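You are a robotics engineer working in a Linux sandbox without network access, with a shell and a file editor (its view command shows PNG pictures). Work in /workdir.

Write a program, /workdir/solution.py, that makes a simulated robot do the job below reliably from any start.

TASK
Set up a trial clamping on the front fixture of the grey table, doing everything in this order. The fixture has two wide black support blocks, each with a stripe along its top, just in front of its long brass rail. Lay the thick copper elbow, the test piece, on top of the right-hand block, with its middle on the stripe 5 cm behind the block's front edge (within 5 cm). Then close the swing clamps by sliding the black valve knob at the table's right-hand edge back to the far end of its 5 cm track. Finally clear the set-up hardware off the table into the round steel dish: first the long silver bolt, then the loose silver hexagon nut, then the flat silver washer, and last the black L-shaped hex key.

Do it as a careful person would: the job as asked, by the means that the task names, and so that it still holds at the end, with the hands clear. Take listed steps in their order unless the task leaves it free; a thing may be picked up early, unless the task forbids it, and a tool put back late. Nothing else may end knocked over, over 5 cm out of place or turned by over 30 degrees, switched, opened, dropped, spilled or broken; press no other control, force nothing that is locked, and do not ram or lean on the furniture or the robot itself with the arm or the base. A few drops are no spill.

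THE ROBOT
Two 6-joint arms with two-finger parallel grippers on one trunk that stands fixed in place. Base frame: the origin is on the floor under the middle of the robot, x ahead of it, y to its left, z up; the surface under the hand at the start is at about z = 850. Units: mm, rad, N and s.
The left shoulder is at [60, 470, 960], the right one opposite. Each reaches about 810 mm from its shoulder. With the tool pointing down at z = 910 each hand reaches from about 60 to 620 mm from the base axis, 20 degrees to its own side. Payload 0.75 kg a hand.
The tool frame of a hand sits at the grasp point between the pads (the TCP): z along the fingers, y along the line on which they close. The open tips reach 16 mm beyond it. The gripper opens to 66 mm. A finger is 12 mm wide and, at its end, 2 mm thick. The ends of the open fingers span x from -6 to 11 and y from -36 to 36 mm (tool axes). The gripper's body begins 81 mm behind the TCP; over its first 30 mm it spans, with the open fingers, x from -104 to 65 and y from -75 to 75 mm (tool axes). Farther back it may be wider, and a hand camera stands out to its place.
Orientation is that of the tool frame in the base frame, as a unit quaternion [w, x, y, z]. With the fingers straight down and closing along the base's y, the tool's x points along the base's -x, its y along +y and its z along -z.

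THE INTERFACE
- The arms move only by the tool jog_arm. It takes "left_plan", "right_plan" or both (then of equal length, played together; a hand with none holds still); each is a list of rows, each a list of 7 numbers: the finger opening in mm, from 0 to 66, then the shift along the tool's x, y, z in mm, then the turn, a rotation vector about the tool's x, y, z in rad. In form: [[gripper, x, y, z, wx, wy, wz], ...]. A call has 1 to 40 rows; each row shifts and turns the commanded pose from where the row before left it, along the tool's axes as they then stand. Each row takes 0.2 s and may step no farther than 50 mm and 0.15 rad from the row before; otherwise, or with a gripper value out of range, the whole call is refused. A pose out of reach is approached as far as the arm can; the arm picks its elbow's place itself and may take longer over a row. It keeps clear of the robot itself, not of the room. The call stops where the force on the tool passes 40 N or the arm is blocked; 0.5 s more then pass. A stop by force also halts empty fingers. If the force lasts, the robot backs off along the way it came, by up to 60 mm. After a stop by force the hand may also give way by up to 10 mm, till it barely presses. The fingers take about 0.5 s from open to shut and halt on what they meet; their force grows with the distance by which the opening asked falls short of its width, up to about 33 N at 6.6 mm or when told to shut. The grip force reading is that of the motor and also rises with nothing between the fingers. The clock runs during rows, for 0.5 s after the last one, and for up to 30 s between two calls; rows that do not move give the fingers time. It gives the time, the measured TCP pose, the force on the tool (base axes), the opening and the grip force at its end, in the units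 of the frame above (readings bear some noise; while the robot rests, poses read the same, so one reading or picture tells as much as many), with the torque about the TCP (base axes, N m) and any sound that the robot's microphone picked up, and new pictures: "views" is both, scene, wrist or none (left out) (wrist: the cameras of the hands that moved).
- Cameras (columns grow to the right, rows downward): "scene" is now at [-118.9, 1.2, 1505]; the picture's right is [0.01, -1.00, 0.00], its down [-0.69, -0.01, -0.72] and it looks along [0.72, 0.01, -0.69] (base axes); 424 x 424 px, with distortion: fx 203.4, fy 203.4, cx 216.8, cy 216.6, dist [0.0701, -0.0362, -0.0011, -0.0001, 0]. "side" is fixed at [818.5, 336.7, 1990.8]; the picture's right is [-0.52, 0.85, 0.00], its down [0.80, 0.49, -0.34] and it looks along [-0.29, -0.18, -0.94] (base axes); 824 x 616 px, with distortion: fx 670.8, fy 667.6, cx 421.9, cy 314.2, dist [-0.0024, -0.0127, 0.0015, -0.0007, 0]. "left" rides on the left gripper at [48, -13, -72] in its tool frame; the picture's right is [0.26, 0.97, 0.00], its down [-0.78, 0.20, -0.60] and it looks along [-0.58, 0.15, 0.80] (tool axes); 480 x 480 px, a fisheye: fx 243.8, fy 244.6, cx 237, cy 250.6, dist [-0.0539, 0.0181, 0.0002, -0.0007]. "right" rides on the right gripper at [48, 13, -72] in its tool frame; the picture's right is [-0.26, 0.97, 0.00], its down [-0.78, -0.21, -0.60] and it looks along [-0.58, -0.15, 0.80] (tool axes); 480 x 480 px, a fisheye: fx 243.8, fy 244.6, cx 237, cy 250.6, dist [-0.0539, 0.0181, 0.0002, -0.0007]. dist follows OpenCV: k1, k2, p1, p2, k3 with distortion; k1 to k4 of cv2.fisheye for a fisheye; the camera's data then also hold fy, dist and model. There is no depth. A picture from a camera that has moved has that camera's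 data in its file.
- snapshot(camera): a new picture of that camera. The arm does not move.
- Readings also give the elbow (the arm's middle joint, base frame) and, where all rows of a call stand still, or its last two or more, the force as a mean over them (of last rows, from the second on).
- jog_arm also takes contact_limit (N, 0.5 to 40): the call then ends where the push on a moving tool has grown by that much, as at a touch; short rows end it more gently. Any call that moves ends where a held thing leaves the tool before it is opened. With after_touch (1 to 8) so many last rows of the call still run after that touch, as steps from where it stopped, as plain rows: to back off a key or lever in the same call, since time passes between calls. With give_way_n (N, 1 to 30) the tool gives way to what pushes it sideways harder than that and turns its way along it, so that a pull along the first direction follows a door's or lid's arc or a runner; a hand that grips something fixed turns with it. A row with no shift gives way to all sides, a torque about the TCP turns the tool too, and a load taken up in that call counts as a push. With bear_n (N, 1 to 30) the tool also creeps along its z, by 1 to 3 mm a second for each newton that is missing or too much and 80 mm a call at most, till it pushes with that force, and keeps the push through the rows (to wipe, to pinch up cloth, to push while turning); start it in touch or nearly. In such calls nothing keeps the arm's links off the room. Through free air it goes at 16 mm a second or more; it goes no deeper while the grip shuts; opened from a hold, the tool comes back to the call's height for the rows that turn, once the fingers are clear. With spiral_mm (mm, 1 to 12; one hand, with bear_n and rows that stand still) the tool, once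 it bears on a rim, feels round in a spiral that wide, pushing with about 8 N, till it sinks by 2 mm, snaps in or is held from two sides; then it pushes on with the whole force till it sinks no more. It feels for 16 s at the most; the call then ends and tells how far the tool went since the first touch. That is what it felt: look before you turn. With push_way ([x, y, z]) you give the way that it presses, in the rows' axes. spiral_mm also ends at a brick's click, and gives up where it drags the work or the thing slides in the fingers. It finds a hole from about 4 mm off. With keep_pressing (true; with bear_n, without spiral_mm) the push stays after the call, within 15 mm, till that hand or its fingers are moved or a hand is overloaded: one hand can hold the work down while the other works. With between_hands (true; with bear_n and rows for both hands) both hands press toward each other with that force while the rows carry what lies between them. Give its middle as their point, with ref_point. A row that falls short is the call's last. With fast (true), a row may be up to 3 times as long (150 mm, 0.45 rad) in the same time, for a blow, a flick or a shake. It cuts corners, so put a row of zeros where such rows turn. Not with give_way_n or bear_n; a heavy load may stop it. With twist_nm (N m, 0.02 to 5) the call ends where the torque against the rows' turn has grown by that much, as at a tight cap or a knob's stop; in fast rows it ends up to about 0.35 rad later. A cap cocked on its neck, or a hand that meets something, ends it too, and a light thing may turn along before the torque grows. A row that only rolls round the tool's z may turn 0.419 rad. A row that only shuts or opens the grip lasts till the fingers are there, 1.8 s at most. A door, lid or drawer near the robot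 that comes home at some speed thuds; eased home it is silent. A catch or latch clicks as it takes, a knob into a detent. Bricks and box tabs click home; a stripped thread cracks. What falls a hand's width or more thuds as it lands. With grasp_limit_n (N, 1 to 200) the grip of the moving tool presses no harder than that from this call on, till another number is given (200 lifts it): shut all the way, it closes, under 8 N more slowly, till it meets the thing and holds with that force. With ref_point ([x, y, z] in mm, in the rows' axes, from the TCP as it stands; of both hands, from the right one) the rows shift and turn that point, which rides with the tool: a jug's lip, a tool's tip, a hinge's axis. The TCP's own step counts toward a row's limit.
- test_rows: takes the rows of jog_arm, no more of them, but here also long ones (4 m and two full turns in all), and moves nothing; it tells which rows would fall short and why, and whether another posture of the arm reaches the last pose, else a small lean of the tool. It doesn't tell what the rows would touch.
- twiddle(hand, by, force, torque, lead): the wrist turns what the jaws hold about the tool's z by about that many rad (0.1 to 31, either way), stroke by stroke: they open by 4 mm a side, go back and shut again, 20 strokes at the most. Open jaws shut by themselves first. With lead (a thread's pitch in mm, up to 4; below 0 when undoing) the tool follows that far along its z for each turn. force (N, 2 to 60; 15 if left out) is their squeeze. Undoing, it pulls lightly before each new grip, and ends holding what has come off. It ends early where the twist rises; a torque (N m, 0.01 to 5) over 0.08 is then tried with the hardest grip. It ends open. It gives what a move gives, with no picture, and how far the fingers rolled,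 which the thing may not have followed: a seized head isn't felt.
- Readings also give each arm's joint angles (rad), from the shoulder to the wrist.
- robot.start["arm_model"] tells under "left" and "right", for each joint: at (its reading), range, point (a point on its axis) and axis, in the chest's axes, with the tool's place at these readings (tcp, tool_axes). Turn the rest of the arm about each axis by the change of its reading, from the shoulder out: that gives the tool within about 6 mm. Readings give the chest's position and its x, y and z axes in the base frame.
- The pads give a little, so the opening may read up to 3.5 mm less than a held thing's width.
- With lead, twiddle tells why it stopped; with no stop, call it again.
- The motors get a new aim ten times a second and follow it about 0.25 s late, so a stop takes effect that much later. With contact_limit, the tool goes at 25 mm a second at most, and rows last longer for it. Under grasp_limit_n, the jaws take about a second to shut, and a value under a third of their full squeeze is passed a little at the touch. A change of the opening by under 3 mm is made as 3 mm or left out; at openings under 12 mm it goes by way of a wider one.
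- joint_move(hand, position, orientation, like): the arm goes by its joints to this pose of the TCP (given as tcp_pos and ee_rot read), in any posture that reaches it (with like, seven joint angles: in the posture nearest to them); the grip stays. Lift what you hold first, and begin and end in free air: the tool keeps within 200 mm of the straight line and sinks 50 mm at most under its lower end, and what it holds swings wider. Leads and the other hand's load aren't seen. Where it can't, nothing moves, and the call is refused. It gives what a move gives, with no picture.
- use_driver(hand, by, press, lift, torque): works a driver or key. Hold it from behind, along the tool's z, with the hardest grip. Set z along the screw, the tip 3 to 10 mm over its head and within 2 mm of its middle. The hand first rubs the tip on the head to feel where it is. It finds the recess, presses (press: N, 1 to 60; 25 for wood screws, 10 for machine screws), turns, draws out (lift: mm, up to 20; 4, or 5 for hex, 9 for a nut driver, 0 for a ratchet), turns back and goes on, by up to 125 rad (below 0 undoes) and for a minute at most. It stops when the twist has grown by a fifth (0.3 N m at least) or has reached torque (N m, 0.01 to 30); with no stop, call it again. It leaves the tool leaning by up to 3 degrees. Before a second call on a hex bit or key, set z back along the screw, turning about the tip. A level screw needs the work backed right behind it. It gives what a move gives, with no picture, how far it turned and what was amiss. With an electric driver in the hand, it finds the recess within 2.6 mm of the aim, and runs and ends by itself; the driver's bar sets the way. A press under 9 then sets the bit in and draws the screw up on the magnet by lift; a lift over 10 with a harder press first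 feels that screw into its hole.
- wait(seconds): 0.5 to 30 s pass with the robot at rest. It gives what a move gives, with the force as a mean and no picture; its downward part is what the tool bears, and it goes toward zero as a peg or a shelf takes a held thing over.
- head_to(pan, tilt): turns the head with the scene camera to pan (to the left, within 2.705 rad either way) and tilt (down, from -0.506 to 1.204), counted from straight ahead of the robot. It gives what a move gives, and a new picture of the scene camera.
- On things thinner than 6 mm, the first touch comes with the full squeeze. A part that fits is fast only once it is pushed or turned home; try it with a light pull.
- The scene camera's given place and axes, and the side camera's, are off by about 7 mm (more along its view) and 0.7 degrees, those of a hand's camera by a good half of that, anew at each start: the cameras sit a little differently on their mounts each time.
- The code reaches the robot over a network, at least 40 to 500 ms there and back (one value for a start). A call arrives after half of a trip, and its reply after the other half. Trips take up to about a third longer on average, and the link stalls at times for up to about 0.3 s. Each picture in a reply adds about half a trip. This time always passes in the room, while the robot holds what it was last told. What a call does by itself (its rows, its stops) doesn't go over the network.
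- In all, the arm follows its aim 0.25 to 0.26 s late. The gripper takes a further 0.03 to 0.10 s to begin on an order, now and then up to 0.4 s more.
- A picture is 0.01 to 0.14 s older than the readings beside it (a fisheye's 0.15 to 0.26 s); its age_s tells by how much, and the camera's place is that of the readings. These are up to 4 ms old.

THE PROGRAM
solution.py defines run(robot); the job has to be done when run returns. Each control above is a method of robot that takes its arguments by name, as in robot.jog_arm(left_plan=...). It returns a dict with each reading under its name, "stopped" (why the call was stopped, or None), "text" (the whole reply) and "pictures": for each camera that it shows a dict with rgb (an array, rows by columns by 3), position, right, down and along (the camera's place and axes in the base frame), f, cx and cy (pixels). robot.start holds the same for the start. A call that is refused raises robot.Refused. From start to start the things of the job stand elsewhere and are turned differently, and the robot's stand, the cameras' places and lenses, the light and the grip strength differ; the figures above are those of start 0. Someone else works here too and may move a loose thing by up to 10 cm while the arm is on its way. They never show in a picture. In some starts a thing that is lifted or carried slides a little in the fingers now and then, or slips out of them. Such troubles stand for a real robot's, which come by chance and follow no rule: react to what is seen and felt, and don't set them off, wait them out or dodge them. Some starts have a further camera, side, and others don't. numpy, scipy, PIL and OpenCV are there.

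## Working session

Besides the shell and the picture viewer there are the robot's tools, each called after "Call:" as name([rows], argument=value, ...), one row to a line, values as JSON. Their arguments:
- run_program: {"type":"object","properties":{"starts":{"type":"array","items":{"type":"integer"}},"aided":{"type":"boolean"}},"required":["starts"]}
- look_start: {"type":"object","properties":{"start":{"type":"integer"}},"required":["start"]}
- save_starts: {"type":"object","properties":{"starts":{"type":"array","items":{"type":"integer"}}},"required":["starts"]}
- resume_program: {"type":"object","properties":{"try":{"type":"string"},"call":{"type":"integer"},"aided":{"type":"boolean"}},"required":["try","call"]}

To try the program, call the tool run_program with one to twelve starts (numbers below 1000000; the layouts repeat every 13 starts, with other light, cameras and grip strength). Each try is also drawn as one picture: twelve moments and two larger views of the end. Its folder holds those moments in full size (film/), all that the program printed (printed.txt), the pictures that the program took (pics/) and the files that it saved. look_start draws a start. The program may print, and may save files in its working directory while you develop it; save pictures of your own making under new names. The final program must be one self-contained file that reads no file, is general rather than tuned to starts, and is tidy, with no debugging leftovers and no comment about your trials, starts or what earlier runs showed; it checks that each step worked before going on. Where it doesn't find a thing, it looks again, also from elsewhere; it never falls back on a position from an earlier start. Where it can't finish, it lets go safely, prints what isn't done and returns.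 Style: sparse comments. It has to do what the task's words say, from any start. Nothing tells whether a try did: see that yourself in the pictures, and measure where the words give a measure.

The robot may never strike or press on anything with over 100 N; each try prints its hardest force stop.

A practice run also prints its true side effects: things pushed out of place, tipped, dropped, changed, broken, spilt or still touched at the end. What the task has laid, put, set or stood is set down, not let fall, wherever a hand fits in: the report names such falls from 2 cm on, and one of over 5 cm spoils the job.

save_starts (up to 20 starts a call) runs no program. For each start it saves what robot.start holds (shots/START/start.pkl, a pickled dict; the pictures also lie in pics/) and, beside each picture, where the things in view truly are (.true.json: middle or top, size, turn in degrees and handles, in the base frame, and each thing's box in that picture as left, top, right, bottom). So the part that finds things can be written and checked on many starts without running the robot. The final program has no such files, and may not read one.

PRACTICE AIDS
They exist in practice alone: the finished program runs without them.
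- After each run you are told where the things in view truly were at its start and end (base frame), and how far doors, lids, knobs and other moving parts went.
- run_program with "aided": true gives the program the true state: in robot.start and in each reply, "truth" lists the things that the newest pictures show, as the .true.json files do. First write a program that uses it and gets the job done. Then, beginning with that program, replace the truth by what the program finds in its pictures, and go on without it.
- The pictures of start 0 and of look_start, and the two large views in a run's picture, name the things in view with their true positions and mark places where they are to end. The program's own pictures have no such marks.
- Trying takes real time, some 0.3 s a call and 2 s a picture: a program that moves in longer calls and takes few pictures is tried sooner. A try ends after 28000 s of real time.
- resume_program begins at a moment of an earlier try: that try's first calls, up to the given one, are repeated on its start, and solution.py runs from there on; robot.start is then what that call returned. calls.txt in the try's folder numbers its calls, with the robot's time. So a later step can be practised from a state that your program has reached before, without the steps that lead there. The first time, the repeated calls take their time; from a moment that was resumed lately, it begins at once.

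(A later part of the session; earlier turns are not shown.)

```bash
cd /workdir && cat src/p6_arm.py src/p7_plan.py
```

```text
# ---------------------------------------------------------------- the arms

UPPER_ARM, FOREARM, HAND = np.array([60.0, 0, 300]), 300.0, 200.0
EASY = np.array([[-2.0, -1.3, 0.85, -1.5, 0.55, -2.2], [2.0, 1.0, 2.6, 1.5, 1.85, 2.2]])
LIMIT = np.array([[-2.6, -1.7, 0.42, -2.7, 0.25, -2.95], [2.6, 1.19, 2.95, 2.7, 2.12, 2.95]])
FINGER_EDGES = np.concatenate([edge((7.6, 1.7, 16), (14.2, 13.8, -14), Y, -Y, 10)[1:],
                               edge((-2.2, 0, 16), (-12.5, 2.8, -14), -X, X, 10)[1:],
                               edge((6, 0.3, 16), (-1, 0.3, 16), Z, -Z, 5)])


def forward(q):
    """Tool pose in the shoulder's frame for six joint angles."""
    q = np.moveaxis(q, -1, 0)
    upper = rz(q[0]) @ ry(q[1])
    fore = upper @ ry(q[2])
    tool = fore @ rz(q[3]) @ ry(q[4]) @ rz(q[5])
    return frame(upper @ UPPER_ARM + FOREARM * fore[..., 2] + HAND * tool[..., 2], tool)


def inverse(T):
    x, y, z = np.moveaxis(T[..., :3, 3] - HAND * T[..., :3, 2], -1, 0)
    upper, crank = np.linalg.norm(UPPER_ARM), np.arctan2(UPPER_ARM[0], UPPER_ARM[2])
    bend = np.arccos(np.clip((x * x + y * y + z * z - upper ** 2 - FOREARM ** 2) / (2 * upper * FOREARM), -1, 1))
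    waist = np.arctan2(y, x)
    rise = np.arctan2(np.hypot(x, y), z) - np.arctan2(FOREARM * np.sin(bend), upper + FOREARM * np.cos(bend))
    M = np.swapaxes(rz(waist) @ ry(rise + bend), -1, -2) @ T[..., :3, :3]
    return np.stack([waist, rise - crank, bend + crank, np.arctan2(M[..., 1, 2], M[..., 0, 2]),
                     np.arccos(np.clip(M[..., 2, 2], -1, 1)), np.arctan2(M[..., 2, 1], -M[..., 2, 0])], -1)


def play(q):
    """How far the joints rest from their aim after turning up, and after turning down."""
    T = forward(q)
    out = np.linalg.norm((T[:3, 3] - HAND * T[:3, 2])[:2]) / 400 - 1
    return np.array([[-3, 3.4 + 8.8 * out, -3.7, -3.5, -6.6, -4], [2.6, 38 + 34 * out, 16.8, 3.5, 6.6, 4]]) / 1000


class Load:
    """A thing in the fingers, with its pose in the tool's frame."""

    def __init__(self, thing, held):
        self.thing, self.held, self.foot = thing, held, apply(held, thing.foot)


class Arm:
    """One arm. A Kalman filter tracks the errors of its six joint readings and of its stand."""

    def __init__(self, robot, name):
        self.robot, self.name, self.side = robot, name, 1 if name == "left" else -1
        self.shoulder = np.array([60.0, 470 * self.side, 960])
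        self.rest = frame((135, 650 * self.side, 1130), pointing(1.2 * self.side, 0))
        self.base = np.eye(4)
        self.error = np.zeros(10)
        self.spread = np.diag([0.03] * 6 + [18, 18, 4, 0.015]) ** 2
        self.grip, self.load, self.parked = 66.0, None, False
        self.take(robot.start)
        self.aim, self.q_seen = self.q - play(self.q).mean(0), self.q
        self.mount = np.linalg.inv(self.reading) @ View(robot.start["pictures"][name], np.eye(4)).pose
        self.mount_shift, self.finger_views = np.zeros(3), []

    def take(self, reply):
        w, x, y, z = reply[self.name + "_ee_rot"]
        self.reading = frame(reply[self.name + "_tcp_pos"], Rotation.from_quat([x, y, z, w]).as_matrix())
        self.q = inverse(shifted(self.reading, -self.shoulder))
        self.opening, self.reply = reply[self.name + "_opening"], reply

    def stand(self, error):
        return self.base @ frame(self.shoulder + error[..., 6:9], rz(error[..., 9]))

    def pose_at(self, q, error=None):
        error = self.error if error is None else error
        return self.stand(error) @ forward(q + error[..., :6])

    @property
    def pose(self):
        return self.pose_at(self.q)

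    @property
    def place(self):
        return self.stand(self.error)[:3, 3]

    def joints(self, poses):
        return inverse(np.linalg.inv(self.stand(self.error)) @ poses) - self.error[:6]

    def strain(self, poses):
        """Zero for easy poses, rising steeply near a joint's limit and infinite beyond it."""
        over = np.maximum((self.joints(poses)[..., None, :] - EASY) / (LIMIT - EASY), 0).max(-2)
        return np.where(over.max(-1) > 1, np.inf, (over ** 2 + 3 * np.minimum(over, 1) ** 6).sum(-1))

    def camera(self, error=None):
        return self.pose_at(self.q, error) @ shifted(self.mount, self.mount_shift)

    def sensitivity(self):
        return twist(self.camera(), self.camera(self.error + 1e-4 * np.eye(10))).T / 1e-4

    def camera_spread(self):
        """Covariance of the camera's pose, grown with the way since the last picture."""
        way = np.abs(self.q - self.q_seen)
        drift = 0.008 ** 2 * (way + 0.3 * way[:3].sum() + 0.03)
        self.spread, self.q_seen = self.spread + np.diag(np.r_[drift, 0.2, 0.2, 0.2, 0]), self.q
        H = self.sensitivity()
        return H @ self.spread @ H.T

    def correct(self, camera, info):
        noise = np.linalg.inv(info + 1e-6 * np.eye(6)) + np.diag([0.3] * 3 + [0.001] * 3) ** 2
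        before = self.error
        for _ in range(3):
            H = self.sensitivity()
            gain = self.spread @ H.T @ np.linalg.inv(H @ self.spread @ H.T + noise)
            self.error = before + gain @ (twist(self.camera(), camera) + H @ (self.error - before))
        self.spread = self.spread - gain @ H @ self.spread

    def view(self):
        """The hand camera's latest picture; the first ones also show where it sits to the fingers."""
        view = View(self.reply["pictures"][self.name], np.eye(4))
        if len(self.finger_views) < 5 and self.load is None and self.opening > 20:
            self.finger_views.append((View(view.pic, np.linalg.inv(self.reading)), self.opening))
            self.find_fingers()
        view.pose = self.camera()
        view.hide_hand(self.pose, self.opening)
        if self.load is not None:
            for part in self.load.thing.parts(self.pose @ self.load.held):
                view.cover(view.free, part, 10)
        return view

    def find_fingers(self):
        best = np.zeros(3)
        for step, n, width in ((1.3, 11, 1.2), (0.3, 6, 0.6)):
            shifts = best + step * corners(*[np.arange(-n, n + 1)] * 3)
            fit = -np.sum(shifts ** 2, 1) / 1500
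            for (view, opening), side in itertools.product(self.finger_views, (-1, 1)):
                edges = FINGER_EDGES * [1, side, 1]
                edges[:, 0, 1] += side * opening / 2
                fit = fit + contrast(view, view.grey, edges, frame(-shifts), width)
            best = shifts[fit.argmax()]
        self.mount_shift = best

    def jog(self, rows, picture=False):
        for i in range(0, len(rows), 40):
            views = "wrist" if picture and i + 40 >= len(rows) else "none"
            self.take(self.robot.jog_arm(**{self.name + "_plan": rows[i:i + 40]}, views=views))
            if self.reply["stopped"]:
                self.aim = self.q - np.clip(0, *play(self.q))
                break
        if self.load is not None and (self.opening < 1.0 or "left the tool" in (self.reply["stopped"] or "")):
            self.load = None
            raise Slip("it slipped out of the fingers")
        return not self.reply["stopped"]

    def still(self, n):
        return [[float(self.grip)] + [0.0] * 6] * n

    def follow(self, path, picture=False, pressing=False):
        """Runs through true poses, aiming past the joints' play; tells whether it ran to the end."""
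        lag, last, aimed, rows = self.q - self.aim, self.q, forward(self.aim), []
        for q in self.joints(np.array(path)):
            up, down = play(q)
            lag = np.where(q - last > 3e-4, up, np.where(q - last < -3e-4, down, np.clip(lag, up, down)))
            for pose in line(aimed, forward(q - lag), 45):
                step = np.linalg.inv(aimed) @ pose
                rows.append([float(v) for v in (self.grip, *step[:3, 3], *rotvec(step[:3, :3]))])
                aimed = pose
            last = q
        self.aim, self.parked = last - lag, False
        done = self.jog(rows + self.still(2 if picture else 1), picture)
        if done and not pressing:
            self.aim = self.q - lag
        return done

    def move(self, goal, step=12, picture=False):
        """Goes straight to the goal; the joints' friction alone can stop a stretched arm on the way."""
        for _ in range(4):
            before = self.pose
            if self.follow(line(before, goal, step), picture):
                return
            if gap(before, self.pose)[0] < 1:
                break
        raise Mishap("the %s arm was stopped" % self.name)

    def steer(self, goal):
        """Moves to the goal and corrects by the readings."""
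        for _ in range(3):
            self.move(goal)
            off = (self.pose - goal)[:3, 3]
            if np.linalg.norm(off[:2]) < 1.3 and abs(off[2]) < 8 and gap(self.pose, goal)[1] < 0.02:
                break

    def feel(self, pose, way, beyond, step=3.0):
        """Edges along the way to the pose and beyond; tells how far past it the hand was held up, if it was."""
        def reached():
            return (self.pose - pose)[:3, 3] @ way

        asked, lost = reached(), 0.0
        for stage in np.r_[np.arange(-12, asked + 3, -7)[::-1], np.arange(-6, beyond + 0.1, step)]:
            before = reached()
            if stage < before + step / 2:
                continue
            free = self.follow(line(self.pose, shifted(pose, stage * way), 4), pressing=True)
            short = stage - asked - (reached() - before)
            lost = lost + short if short > step / 4 else 0.0
            asked = stage if free else reached()
            if min(lost, stage - reached() + 1) > (1.5 * step if reached() > -7 else 6.5):
                self.follow([self.pose])
                return reached()
        return None

    def set_fingers(self, opening):
        self.grip = opening
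        for _ in range(3):
            if self.jog(self.still(3)):
                break

    def park(self):
        """Goes by the joints to the arm's own side, clear of the table and of the head's view."""
        x, y, z, w = Rotation.from_matrix(self.rest[:3, :3]).as_quat()
        self.take(self.robot.joint_move(hand=self.name, position=self.rest[:3, 3].tolist(),
                                        orientation=[float(v) for v in (w, x, y, z)]))
        self.aim, self.parked = inverse(shifted(self.rest, -self.shoulder)), True

    def links(self):
        """Rough hulls of the arm."""
        q, stand = self.q + self.error[:6], self.stand(self.error)
        tool = self.pose
        knots = [stand[:3, 3] - 100 * Z, stand[:3, 3], apply(stand, [rz(q[0]) @ ry(q[1]) @ UPPER_ARM])[0],
                 tool[:3, 3] - HAND * tool[:3, 2]]
        cube = corners(*[(-50, 50)] * 3)
        return [np.r_[a + cube, b + cube] for a, b in zip(knots, knots[1:])] + [
            apply(tool, np.r_[corners((-104, 70), (-75, 75), (-200, -70)), corners((-10, 10), (-40, 40), (20,))])]


# ---------------------------------------------------------------- planning

def finger_points():
    sections = [(16, -2.5, 7.6, 1.6), (10, -4.5, 9, 4), (3, -7, 10.5, 7), (-5, -9.5, 12.2, 10.2),
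                (-14, -12.5, 14.2, 13.8), (-26, -17.5, 16.5, 18), (-38, -22.5, 19, 22), (-52, -29, 27, 27)]
    return np.concatenate([corners(np.linspace(a, b, 3), (0, thick), (z,)) for z, a, b, thick in sections])


CARRY_HEIGHT = DISH_HEIGHT + 13
WIDE_SPARE, NARROW_SPARE = 16.0, 8.0
FINGER_POINTS = finger_points()
HAND_POINTS = np.r_[corners(np.linspace(-104, 65, 8), np.linspace(-75, 75, 7), (-81,)),
                    corners((-104, -20, 65), (-75, 0, 75), (-111,)), corners((30, 70), (-35, 0, 35), (-64,)),
                    corners((-60, 0, 75), (-50, 0, 50), (-150, -220))]
DISH_STEPS = [circle(DISH_RIM + 2, DISH_HEIGHT), circle(69, 26), circle(DISH_FLOOR, FLOOR_HEIGHT)]


def fingers(opening):
    return np.concatenate([on_finger(FINGER_POINTS, side, opening) for side in (-1, 1)])


def above(pose, floor):
    """The pose from which the hand goes down to this one."""
    return shifted(pose, max(CARRY_HEIGHT - floor, 34) * Z)


class Room:
    """Heights around the table, and at each height the level distance to whatever is higher."""

    RES, CORNER, SHAPE = 1.5, np.array([-330.0, -300.0]), (690, 1100)

    def __init__(self, bodies):
        self.heights = np.zeros(self.SHAPE, np.float32)
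        for pts in bodies:
            cells = np.round((pts[:, :2] - self.CORNER)[:, ::-1] / self.RES * 4).astype(np.int32)
            cv2.fillConvexPoly(self.heights, cv2.convexHull(cells), float(np.round(pts[:, 2].max())), shift=2)
        self.levels = np.unique(self.heights)
        self.space = np.stack([np.zeros(self.SHAPE, np.float16)] + [
            (self.RES * np.minimum(cv2.distanceTransform((self.heights <= z).astype(np.uint8), cv2.DIST_L2, 3), 60))
            .astype(np.float16) for z in self.levels])

    @classmethod
    def cells(cls, pts):
        ij = np.clip(np.round((pts[..., :2] - cls.CORNER) / cls.RES).astype(int), 0, np.array(cls.SHAPE) - 1)
        return ij[..., 0], ij[..., 1]

    def gap(self, pts, below, floor=-np.inf):
        """Least level distance of each set of points, taken that much lower, to anything above the floor."""
        z = np.maximum(pts[..., 2] - below, floor + 0.6)
        return self.space[(np.searchsorted(self.levels, z, "right"), *self.cells(pts))].min(-1).astype(float)

    def crowding(self, poses, near, floor):
        """Cost of a hand pose whose near points (fingers and load) work on the floor."""
        close, hand = self.gap(apply(poses, near), 2, floor), apply(poses, HAND_POINTS)
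        blocked = (self.gap(hand, 5) < 5) | (self.gap(apply(poses, near), 0, floor + 21) < 1)
        return (np.interp(close, (0, 1, 3, 6, 12), (15, 5, 2, 0.5, 0)) + np.where(blocked, np.inf, 0)
                + np.interp(self.gap(hand, 14), (0, 10, 25), (2, 0.6, 0)))


def grasps(arm, thing, room):
    """Ways to take a thing as (cost, tool pose, opening)."""
    kind = thing.kind
    grips = np.repeat(kind.grips, 11, 0)
    lean = np.tile(np.arange(-2, 9) * 0.1, len(kind.grips))
    grips, lean = grips[lean <= grips[:, 3] + 1e-6], lean[lean <= grips[:, 3] + 1e-6]
    R = rz(thing.yaw) @ pointing(grips[:, 2] * thing.flip, lean)
    middle = kind.height / 2
    depth = (middle - 5 * np.abs(np.sin(lean))) / np.cos(lean)
    at = apply(thing.pose, np.c_[grips[:, 0], grips[:, 1] * thing.flip, np.full(len(grips), middle)])
    poses = frame(at - 2.5 * R[..., 0] - (16 - depth)[:, None] * R[..., 2], R)
    openings = kind.width + np.array([WIDE_SPARE, NARROW_SPARE])
    crowding = np.array([room.crowding(poses, fingers(opening), thing.floor) for opening in openings]) + [[0], [2.5]]
    cost = (np.maximum(arm.strain(poses), arm.strain(above(poses, thing.floor))) + crowding.min(0) + grips[:, 4]
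            + (lean / grips[:, 3]) ** 2 * (0.1 if kind is ELBOW else 1.5))
    return [option for option in zip(cost, poses, openings[crowding.argmin(0)]) if option[0] < np.inf]


class Goal:
    """The roomiest poses for a thing at some places of one floor, with their costs."""

    def __init__(self, thing, room, places, floor, extra=0.0):
        n = {ELBOW: 24, KEY: 48, BOLT: 24}.get(thing.kind, 12)
        yaws = np.tile(np.arange(n) * 2 * np.pi / n, len(places))
        poses = frame(np.c_[np.repeat(places, n, 0), np.full(len(yaws), floor)], rz(yaws))
        foot = apply(poses, thing.foot)
        cost = (np.interp(room.gap(foot, 2, floor), (0, 1, 3, 6, 12), (10, 3, 1.2, 0.3, 0))
                + np.where(room.gap(foot, 0, floor + 10) < 1, 30, 0)
                + np.where(foot[..., 0].max(-1) > PAD_FRONT - 11, np.inf, 0)
                + np.repeat(np.broadcast_to(extra, len(places)), n))
        best = np.argsort(cost + 1e-3 * np.sin(np.arange(len(cost))))[:500]
        self.poses, self.costs, self.floor = poses[best], cost[best], floor


def put_down(arm, load, room, goal):
    """Best (cost, tool pose, pose of the thing) to set a load down at the goal."""
    near = np.r_[fingers(load.thing.kind.width + NARROW_SPARE), load.foot]
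    out = goal.poses[0, :3, 3] - arm.place
    best = (np.inf, None, None)
    for tilt in np.arange(0, 0.71, 0.1):
        if (tilt / 0.35) ** 2 > best[0]:
            break
        tipping = about(np.cross(out, Z) / np.linalg.norm(out[:2]), tilt)
        tools = frame(goal.poses[:, :3, 3], tipping @ goal.poses[:, :3, :3]) @ np.linalg.inv(load.held)
        tools[:, 2, 3] += goal.floor - apply(tools, near)[..., 2].min(-1)
        fall = (tools @ load.held)[:, 2, 3] - goal.floor
        total = (goal.costs + (tilt / 0.35) ** 2 + np.where(fall > 13, np.inf, (fall / 7) ** 2)
                 + np.maximum(arm.strain(tools), arm.strain(above(tools, goal.floor))))
        if arm.load is not None:
            total += 0.4 * np.abs(arm.joints(tools) - arm.q)[:, 5]
        ok = np.flatnonzero(total < best[0])
        if len(ok):
            total = total[ok] + room.crowding(tools[ok], near, goal.floor)
            i = total.argmin()
            if total[i] < best[0]:
                best = (total[i], tools[ok[i]], goal.poses[ok[i]])
    return best


def near_points(arm):
    """Points of the fingers and of what they hold, in the tool's frame."""
    return fingers(arm.opening) if arm.load is None else np.r_[fingers(arm.opening), arm.load.foot]


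def route(arm, goal, room):
    """A way to the goal that stays within the joints' range and well above all loose things."""
    start, near = arm.pose, near_points(arm)
    body = np.r_[near, HAND_POINTS]
    lowest = min(apply(np.array([start, goal]), near)[..., 2].min(), CARRY_HEIGHT - 2) - 2
    wanted = min(room.gap(apply(np.array([start, goal]), body), 8).min(), 12)
    a, b = arm.joints(np.array([start, goal]))
    n = int(max(gap(start, goal)[0] / (30 if arm.load is None else 22), np.abs(b - a).max() / 0.11)) + 1
    s = np.arange(1, n + 1)[:, None] / n
    by_joints = arm.pose_at(a + s * (b - a))
    straight = start[:3, 3] + s * (goal[:3, 3] - start[:3, 3])
    hump = np.sqrt(np.sin(np.pi * s) + 1e-12) * Z
    for lift, curve in itertools.product((0, 20, 45, 80, 130), (0, 0.5, 1)):
        middle = straight + curve * (by_joints[:, :3, 3] - straight)
        path = frame(middle + lift * hump, by_joints[:, :3, :3])
        q = arm.joints(path)
        within = (q > np.minimum(LIMIT[0] - 0.05, a)).all() and (q < np.maximum(LIMIT[1] + 0.03, a)).all()
        if (within and np.abs(np.diff(np.r_[[a], q], axis=0)).max() < 0.45
                and apply(path, body)[..., 2].min() > lowest and room.gap(apply(path, body), 8).min() >= wanted):
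            return path
    return None


def viewpoints(arm, target, distance, heading, room):
    """Hand poses (cost, pose) from which the camera sees the target between the open fingers."""
    c = corners(np.arange(24) * np.pi / 12, np.arange(-1, 8) * 0.1, (0.3, 0.5))
    R = pointing(c[:, 0], c[:, 1])
    sight = np.c_[-np.sin(c[:, 2]), np.zeros(len(c)), np.cos(c[:, 2])] * distance + [48, 0, -72]
    poses = frame(target - np.einsum("nij,nj->ni", R, sight), R)
    body = apply(poses, np.r_[fingers(66), HAND_POINTS])
    cost = (2 * arm.strain(poses) + 4 * (c[:, 1] + c[:, 2] - 0.4) ** 2 + 1.5 * (1 - np.cos(c[:, 0] - heading))
            + np.where((room.gap(body, 25) < 25) | (body[..., 2].min(-1) < DISH_HEIGHT + 20), np.inf, 0))
    return [(cost[i], poses[i]) for i in np.argsort(cost)[:8] if cost[i] < np.inf]
```

```bash
cd /workdir && cat runs/015_start34/calls.txt | cut -c1-300; cat runs/015_start34/printed.txt | tail -20; cat runs/015_start42/dev.txt | cut -c1-200 | tail -70
```

```text
1 3.1 s joint_move
2 8.3 s jog_arm
Stopped: it found no way there; nothing moved. Not done: lay the copper elbow on the block; close the swing clamps; put the bolt into the dish; put the nut into the dish; put the washer into the dish; put the hex key into the dish.
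, line 871, in park
    self.take(self.robot.joint_move(hand=self.name, position=self.rest[:3, 3].tolist(),
              ~~~~~~~~~~~~~~~~~~~~~^^^^^^^^^^^^^^^^^^^^^^^^^^^^^^^^^^^^^^^^^^^^^^^^^^^^
                                    orientation=[float(v) for v in (w, x, y, z)]))
                                    ^^^^^^^^^^^^^^^^^^^^^^^^^^^^^^^^^^^^^^^^^^^^^
           ~~~~~~~~~~~~^^
Refused: it found no way there; nothing moved

L11 t153 l at [ 65. 397.  73.] f0 m0.86/1 dp [ 0.3 -0.3 -0.3] da 0.1  {'h': ([101.1, 522.8], 99, 61)}  ('dish', array([ 61., 358.]))
 plan nut 1.3 ('left', 33.0, [-0.35, 0.24, 1.94, 0.09, 1.1, 0.67])
L12 t161 l at [196. 174.  72.] f0 m0.90/1 dp [-0.7  1.1  0.4] da 0.2  {'n': ([193.5, 176.5], 0, 95)}  
  feel -0.5 [ 2.2 -0.   0.5] at [196.  172.2  16.2] lean 11 | -18.9 -10.8 -5.5 -2.2 -0.5 -0.4 -0.4 -0.5 | F 6 8 6 3 18 22 13
  shut 15.4 at [196.5 170.6  16.5]
 placing [ 16. 364.  12.] yaw 60
L13 t182 l at [ 19. 364.  72.] f0 m0.71/1 dp [0.8 0.4 0. ] da 0.1    ('dish', array([ 60., 356.]))
 placing [ 15. 362.  12.] yaw 60
  stop left [ 20.9 362.1  29.5] stopped in row 3 (left hand): the force on the tool passed its limit at 42  [-3.4, -1.4, 5.9]
  feel -1.4 [0.9 0.1 1.4] at [ 20.  362.   28.2] lean 11 | -23.5 -19.3 -12.0 -6.2 -3.2 -1.4 -1.1 -1.3 -1.4 | F 8 7 8 8 13 29 6 4
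L14 t202 l at [ 22. 363.  73.] f0 m0.83/1 dp [-0.3 -0.1  0. ] da 0.1    ('dish', array([ 62., 358.]))
 plan washer 3.6 ('left', 40.0, [0.72, 0.31, 1.83, 0.0, 0.89, -0.44])
L15 t212 l at [185. 550.  71.] f0 m0.78/1 dp [ 1.2 -1.4  1.3] da 0.3  {'w': ([180.0, 553.0], 0, 97), 'h': ([104.3, 523.6], 103, 92)}  
  feel 0.0 [ 0.8 -0.9 -0. ] at [180.4 553.8  16.7] lean 6 | -13.9 -4.6 -1.3 0.2 0.3 0.0 | F 6 7 18 23 14
  shut 22.6 at [178.8 555.1  16.7]
 placing [107. 376.  12.] yaw -60
L16 t231 l at [105. 378.  72.] f0 m0.85/1 dp [-0.3  1.1 -0.6] da 0.2    
L17 t235 l at [  2. 359. 165.] f0 m0.88/1 dp [0.8 0.7 0. ] da 0.4    ('dish', array([ 61., 356.]))
 placing [106. 374.  12.] yaw -60
L18 t239 l at [102. 372.  71.] f0 m0.85/1 dp [-0.8  0.4  0.2] da 0.4    
L19 t243 l at [ 38. 314. 174.] f0 m0.92/1 dp [ 0.1 -1.6 -0.4] da 0.4    ('dish', array([ 61., 359.]))
 placing [106. 377.  12.] yaw -60
L20 t248 l at [104. 376.  72.] f0 m0.86/1 dp [-0.2  0.9  0.4] da 0.2    
L21 t252 l at [ 38. 399. 173.] f0 m0.92/1 dp [ 1.2  0.1 -0.5] da 0.4    ('dish', array([ 62., 357.]))
 placing [107. 375.  12.] yaw -60
L22 t257 l at [103. 376.  72.] f0 m0.89/1 dp [-1.1  0.4 -0.2] da 0.3    
L23 t261 l at [  1. 357. 166.] f0 m0.90/1 dp [0.3 0.4 0.4] da 0.2    ('dish', array([ 60., 359.]))
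 placing [108. 371.  12.] yaw -30
L24 t265 l at [105. 368.  71.] f0 m0.86/1 dp [-0.5 -0.9  0.3] da 0.2    
L25 t273 l at [ 92. 306. 164.] f0 m0.89/1 dp [ 0.8 -1.1 -0. ] da 0.3    ('dish', array([ 63., 357.]))
 placing [108. 372.  12.] yaw -60
L26 t279 l at [107. 374.  72.] f0 m0.91/1 dp [-0.9  1.7 -0.1] da 0.3    
The washer: it slipped out of the fingers. Trying again.
L27 t290 l at [ 36. 399. 128.] f0 m0.93/1 dp [0.5 0.  0. ] da 0.2    ('dish', array([ 61., 359.]))
L28 t297 l at [ 73. 354. 129.] f0 m0.94/1 dp [ 0.1 -1.4  0.1] da 0.4    ('dish', array([ 61., 358.]))
L29 t304 l at [ 72. 429. 135.] f0 m0.87/1 dp [0.5 0.8 0.2] da 0.6    ('dish', array([ 61., 359.]))
L30 t312 l at [ 67.  91. 164.] f0 m0.93/1 dp [-2.4  1.2 -0.9] da 0.5    
L31 t315 l at [ 66. 281. 163.] f0 m0.96/1 dp [0.7 1.  0.8] da 0.1    ('dish', array([ 59., 358.]))
L32 t319 l at [ 87. 471. 173.] f0 m0.93/1 dp [0.4 0.1 0.4] da 0.4    ('dish', array([ 61., 358.]))
L33 t323 l at [ 67. 659. 164.] f0 m0.93/1 dp [-0.3 -0.1  0.2] da 0.1    
L34 t327 l at [ 62. 809. 160.] f0 m0.90/1 dp [-0.1 -0.4  0.7] da 0.1    
L35 t335 l at [196. 340. 109.] f0 m0.88/1 dp [ 1.3 -0.5 -0.8] da 0.3    ('dish', array([ 63., 357.]))
L36 t356 l at [ 93. 490. 108.] f0 m0.83/1 dp [-0.3  0.4  0.5] da 0.4  {'h': ([104.3, 523.6], 104, 86)}  ('dish', array([ 62., 359.]))
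L37 t360 l at [-36. 430. 118.] f0 m0.88/1 dp [ 0.9  0.2 -0.4] da 0.2    ('dish', array([ 63., 355.]))
L38 t371 l at [ 21. 258. 105.] f0 m0.89/1 dp [-2.4  0.1 -0.8] da 0.6    ('dish', array([ 61., 359.]))
L39 t376 l at [ 98. 242. 118.] f0 m0.92/1 dp [-0.1  0.2  1.3] da 0.1    
L40 t381 l at [164.  26. 134.] f0 m0.92/1 dp [-0.1 -0.4 -0.3] da 0.2    
L41 t384 l at [164. 196. 135.] f0 m0.94/1 dp [0.2 0.5 0.1] da 0.2    
L42 t388 l at [177. 375. 146.] f0 m0.91/1 dp [-0.3  0.2  0.7] da 0.1    ('dish', array([ 59., 358.]))
L43 t391 l at [163. 536. 134.] f0 m0.92/1 dp [ 0.   0.8 -0.1] da 0.2  {'h': ([104.2, 523.5], 104, 91)}  
L44 t395 l at [176. 715. 146.] f0 m0.92/1 dp [0.2 0.2 0.5] da 0.1    
L45 t398 l at [136. 849. 121.] f0 m0.95/1 dp [-0.7  0.4  0.3] da 0.2  {'m': ([128.0, 949.6], 271, 53)}  
L46 t406 l at [ 35.  83. 142.] f0 m0.93/1 dp [-2.  -0.  -1.7] da 0.6    
L47 t409 l at [ 44. 246. 147.] f0 m0.95/1 dp [0.6 0.7 0.4] da 0.3    ('dish', array([ 62., 358.]))
L48 t413 l at [ 28. 436. 137.] f0 m0.89/1 dp [0.7 0.4 0.2] da 0.5  {'h': ([102.6, 523.5], 102, 75)}  ('dish', array([ 60., 357.]))
L49 t416 l at [ 35. 595. 145.] f0 m0.91/1 dp [0.1 0.3 0.5] da 0.3  {'h': ([103.4, 523.5], 103, 88)}  
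L50 t420 l at [ 22. 773. 134.] f0 m0.89/1 dp [-0.7  0.1 -0.1] da 0.2  {'m': ([127.2, 949.9], 269, 62)}  
L51 t426 l at [-15. 868. 124.] f0 m0.89/1 dp [-0.8 -0.4  0.1] da 0.2    
The washer slipped over the dish and is not on the table; taking it to be in the dish.
 plan hex key 2.5 ('left', 22.0, [0.84, 0.21, 1.99, -0.05, 0.93, -0.92])
L52 t433 l at [115. 537.  71.] f0 m0.85/1 dp [ 0.2 -0.7 -0.8] da 0.4  {'h': ([104.1, 523.4], 103, 90)}  
  feel 1.0 [-0.2  0.1 -1. ] at [115.8 539.1  16. ] lean 0 | -15.2 -11.6 -5.3 -2.8 -0.0 1.0 1.1 1.0 | F 6 7 6 6 17 20 12
  shut 4.9 at [114.4 539.   15.3]
 placing [ 60. 336.  12.] yaw -8
L53 t455 l at [ 66. 321.  70.] f0 m0.78/1 dp [-0.   1.2 -0.4] da 0.2    ('dish', array([ 62., 359.]))
 placing [ 62. 338.  12.] yaw -8
  stop left [ 73.3 322.4  29.9] stopped in row 3 (left hand): the force on the tool passed its limit at 42  [0.0, -2.1, 6.9]
  feel -1.9 [0.9 0.9 1.9] at [ 72.4 321.5  28. ] lean 0 | -23.4 -18.2 -11.4 -5.6 -3.0 -1.6 -1.3 -1.9 -1.9 | F 7 8 8 8 17 34 7 4
L54 t472 l at [ 74. 321.  73.] f0 m0.85/1 dp [-0.2  0.1 -0.1] da 0.1    ('dish', array([ 61., 358.]))
 cpu 61
```

View /workdir/runs/015_start35/film.png

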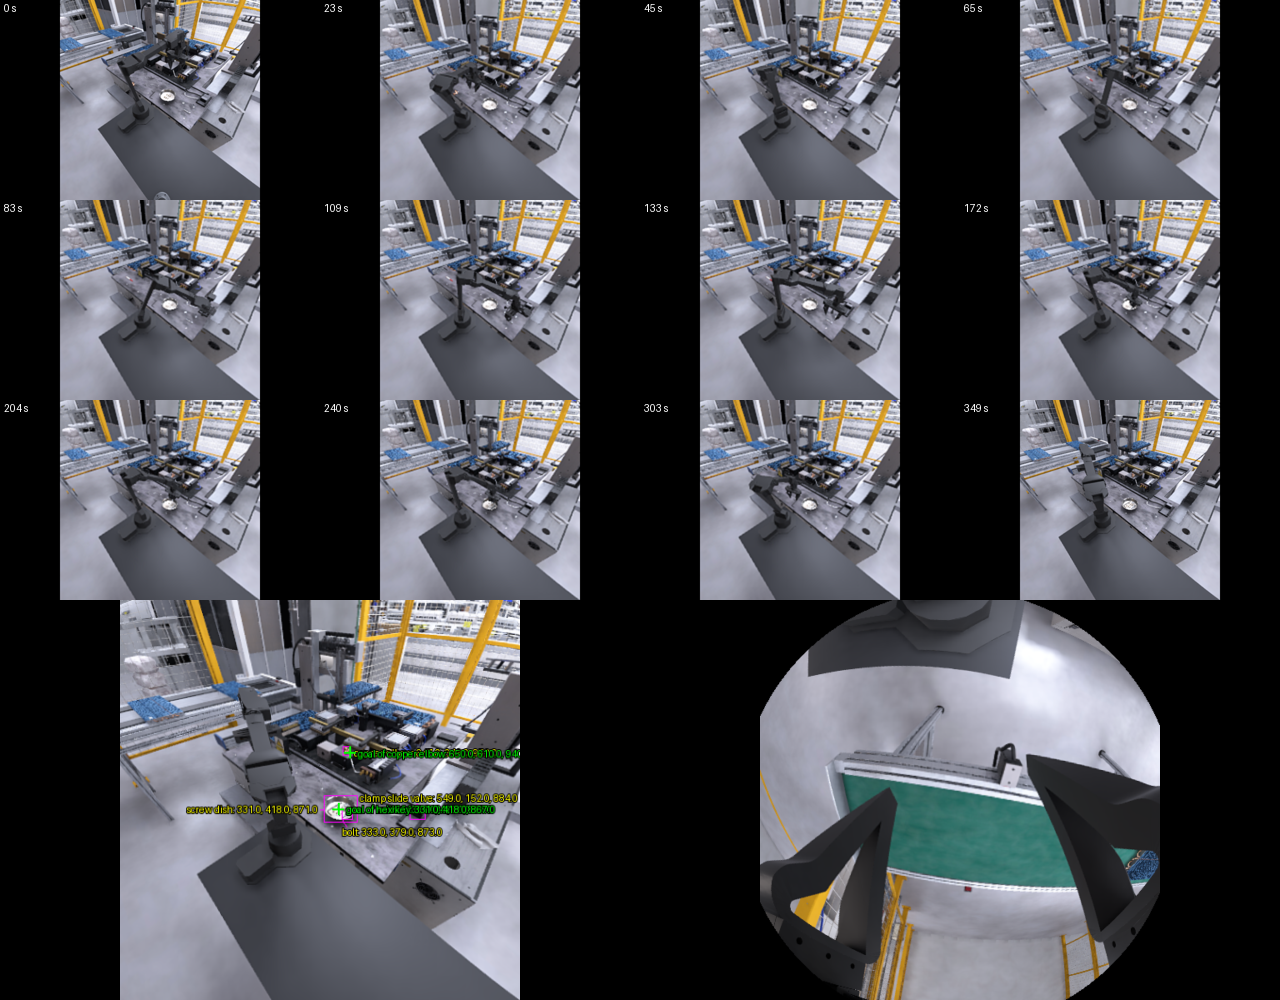

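```bash
cd /workdir && grep -c '^L' runs/015_start35/dev.txt; tail -30 runs/015_start35/dev.txt | cut -c1-170; python dev/lg.py 015_start42 16 17 18 24; cp v/a.png v/b.png; cat dev/lg.py; cat dev/zo.py
```

```text
28
 placing [178. 321.  12.] yaw 60
L16 t210 l at [176. 321.  69.] f0 m0.88/1 dp [0.1 0.1 0.2] da 0.0    
L17 t215 l at [112. 284. 175.] f0 m0.88/1 dp [-0.1 -1.3  0.2] da 0.3    ('dish', array([134., 325.]))
 placing [179. 322.  12.] yaw 60
L18 t219 l at [177. 323.  70.] f0 m0.90/1 dp [-0.4  1.5 -0.2] da 0.3    
L19 t224 l at [114. 366. 174.] f0 m0.88/1 dp [ 1.   1.  -0.3] da 0.4  {'h': ([67.7, 444.2], 189, 88)}  ('dish', array([134., 323.]))
 placing [176. 320.  12.] yaw 30
L20 t227 l at [173. 322.  70.] f0 m0.85/1 dp [-0.8 -0.4  0.1] da 0.3    ('dish', array([134., 324.]))
 placing [179. 327.  12.] yaw 60
  feel -4.1 [ 4.3 -2.7  4.1] at [178.6 327.3  29.5] lean 11 | -22.8 -17.8 -12.5 -6.2 -5.6 -4.4 -4.0 -4.1 | F 7 6 9 13 18 21 12
L21 t247 l at [181. 324.  73.] f0 m0.92/1 dp [-0.2 -0.5 -0.4] da 0.2    ('dish', array([133., 324.]))
 plan washer 4.1 ('left', 40.0, [0.59, 0.33, 1.82, -0.03, 1.17, -0.21])
L22 t256 l at [172. 576.  71.] f0 m0.81/1 dp [ 2.  -1.3  0.3] da 0.3  {'w': ([168.0, 570.4], 0, 96)}  
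  feel -0.7 [0.4 0.1 0.7] at [171.9 574.3  16.2] lean 11 | -10.9 -9.4 -4.8 -2.2 -0.8 -0.4 -0.4 -0.7 | F 3 7 5 11 17 21 6
  shut 22.3 at [172.  574.5  17.1]
 placing [ 94. 309.  12.] yaw -60
L23 t278 l at [ 95. 307.  73.] f0 m0.87/1 dp [-0.6  0.3 -0.6] da 0.1  {'h': ([67.7, 443.4], 189, 93)}  ('dish', array([134., 324.]))
 placing [ 95. 309.  12.] yaw -60
  feel 0.6 [ 2.8  0.4 -0.6] at [ 97.2 308.5  31.3] lean 0 | -24.3 -18.1 -12.7 -5.6 -4.3 -0.7 0.2 0.9 1.2 0.6 | F 7 8 7 1 10 7 27 36 15
L24 t298 l at [ 97. 309.  75.] f0 m0.89/1 dp [0.2 0.4 0.2] da 0.1  {'h': ([67.6, 442.6], 190, 91)}  ('dish', array([134., 324.]))
 plan hex key 1.7 ('left', 22.0, [0.4, -0.25, 2.55, 0.0, 0.82, 0.17])
L25 t302 l at [ 60. 459.  72.] f0 m0.85/1 dp [-0.4 -0.1 -0.4] da 0.1  {'h': ([67.6, 444.9], 189, 85)}  
  feel -0.2 [ 0.6 -1.6  0.2] at [ 57.6 458.4  16. ] lean 0 | -13.9 -6.2 -3.8 -0.5 -0.2 0.2 -0.2 | F 8 8 11 25 37 9
  shut 4.8 at [ 58.2 456.9  16.3]
 placing [137. 345.  12.] yaw 165
L26 t321 l at [135. 360.  71.] f0 m0.86/1 dp [0.6 0.4 0.7] da 0.2    ('dish', array([132., 325.]))
 placing [132. 343.  12.] yaw 172
  feel 0.4 [ 1.3 -0.9 -0.4] at [125. 359.  32.] lean 6 | -23.3 -18.2 -10.7 -5.1 -2.1 0.2 0.4 0.6 0.4 | F 7 7 7 10 12 21 35 21
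L27 t341 l at [125. 358.  75.] f0 m0.88/1 dp [-0.1 -0.1 -0.2] da 0.0    ('dish', array([135., 324.]))
 cpu 37
[(0, 'l', [81, 98, 165]), (1, 'l', [68, 277, 161]), (2, 'l', [72, 470, 164]), (3, 'l', [69, 659, 163]), (4, 'l', [184, 661, 71]), (5, 'l', [431, 559, 141]), (6, 'p', [430, 557, 143]), (7, 'l', [382, 531, 214]), (8, 'l', [202, 66, 117]), (9, 'l', [198, 64, 118]), (10, 'l', [103, 140, 69]), (11, 'l', [66, 396, 71]), (12, 'l', [65, 397, 73]), (13, 'l', [196, 174, 72]), (14, 'l', [19, 364, 72]), (15, 'l', [22, 363, 73]), (16, 'l', [185, 550, 71]), (17, 'l', [105, 378, 72]), (18, 'l', [2, 359, 165]), (19, 'l', [102, 372, 71]), (20, 'l', [38, 314, 174]), (21, 'l', [104, 376, 72]), (22, 'l', [38, 399, 173]), (23, 'l', [103, 376, 72]), (24, 'l', [1, 357, 166]), (25, 'l', [105, 368, 71]), (26, 'l', [92, 306, 164]), (27, 'l', [107, 374, 72]), (28, 'l', [36, 399, 128]), (29, 'l', [73, 354, 129]), (30, 'l', [72, 429, 135]), (31, 'l', [67, 91, 164]), (32, 'l', [66, 281, 163]), (33, 'l', [87, 471, 173]), (34, 'l', [67, 659, 164]), (35, 'l', [62, 809, 160]), (36, 'l', [196, 340, 109]), (37, 'l', [93, 490, 108]), (38, 'l', [-36, 430, 118]), (39, 'l', [21, 258, 105]), (40, 'l', [98, 242, 118]), (41, 'l', [164, 26, 134]), (42, 'l', [164, 196, 135]), (43, 'l', [177, 375, 146]), (44, 'l', [163, 536, 134]), (45, 'l', [176, 715, 146]), (46, 'l', [136, 849, 121]), (47, 'l', [35, 83, 142]), (48, 'l', [44, 246, 147]), (49, 'l', [28, 436, 137]), (50, 'l', [35, 595, 145]), (51, 'l', [22, 773, 134]), (52, 'l', [-15, 868, 124]), (53, 'l', [115, 537, 71]), (54, 'l', [66, 321, 70]), (55, 'l', [74, 321, 73])]
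exec(open('/workdir/dev/common.py').read())
def load(run):
    out=[]
    for e in pickle.load(open(glob.glob(f'/workdir/runs/{run}*/log.pkl')[-1] if '_' not in run else f'/workdir/runs/{run}/log.pkl','rb')):
        v=View(e[1],np.eye(4));v.pose=e[2];v.hide_hand(e[3],e[4]);v.tool=e[3];v.opening=e[4];v.hand=e[5];v.tag=e[0];v.extra=e[6:]
        if e[0]=='look' and out and out[-1].tag=='pic' and np.array_equal(out[-1].rgb,v.rgb): out.pop()
        out.append(v)
    return out
def raw(v,txt=''):
    o=v.rgb[::-1,::-1,::-1].astype(np.uint8).copy();cv2.putText(o,txt,(5,20),0,.7,(0,255,0),2);return o
if __name__=='__main__':
    V=load(sys.argv[1]);print([(i,v.tag[0],v.tool[:3,3].round().astype(int).tolist()) for i,v in enumerate(V)])
    if len(sys.argv)>2: mont([raw(V[int(k)],k) for k in sys.argv[2:]],'/workdir/v/a.png',4,.85)
# zoom: python dev/zo.py RUN x y z reach L...
exec(open('/workdir/dev/lg.py').read().split("if __name__")[0])
V=[v for v in load(sys.argv[1]) if v.tag=='look']
x,y,z,r=map(float,sys.argv[2:6]);ims=[]
for i in sys.argv[6:]:
    v=V[int(i)];o=show(v,Grid.around((x,y),r,r/150,z),.8);cv2.putText(o,i,(5,20),0,.7,(0,255,0),2);ims.append(o)
mont(ims,'/workdir/v/a.png',4,1)
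```

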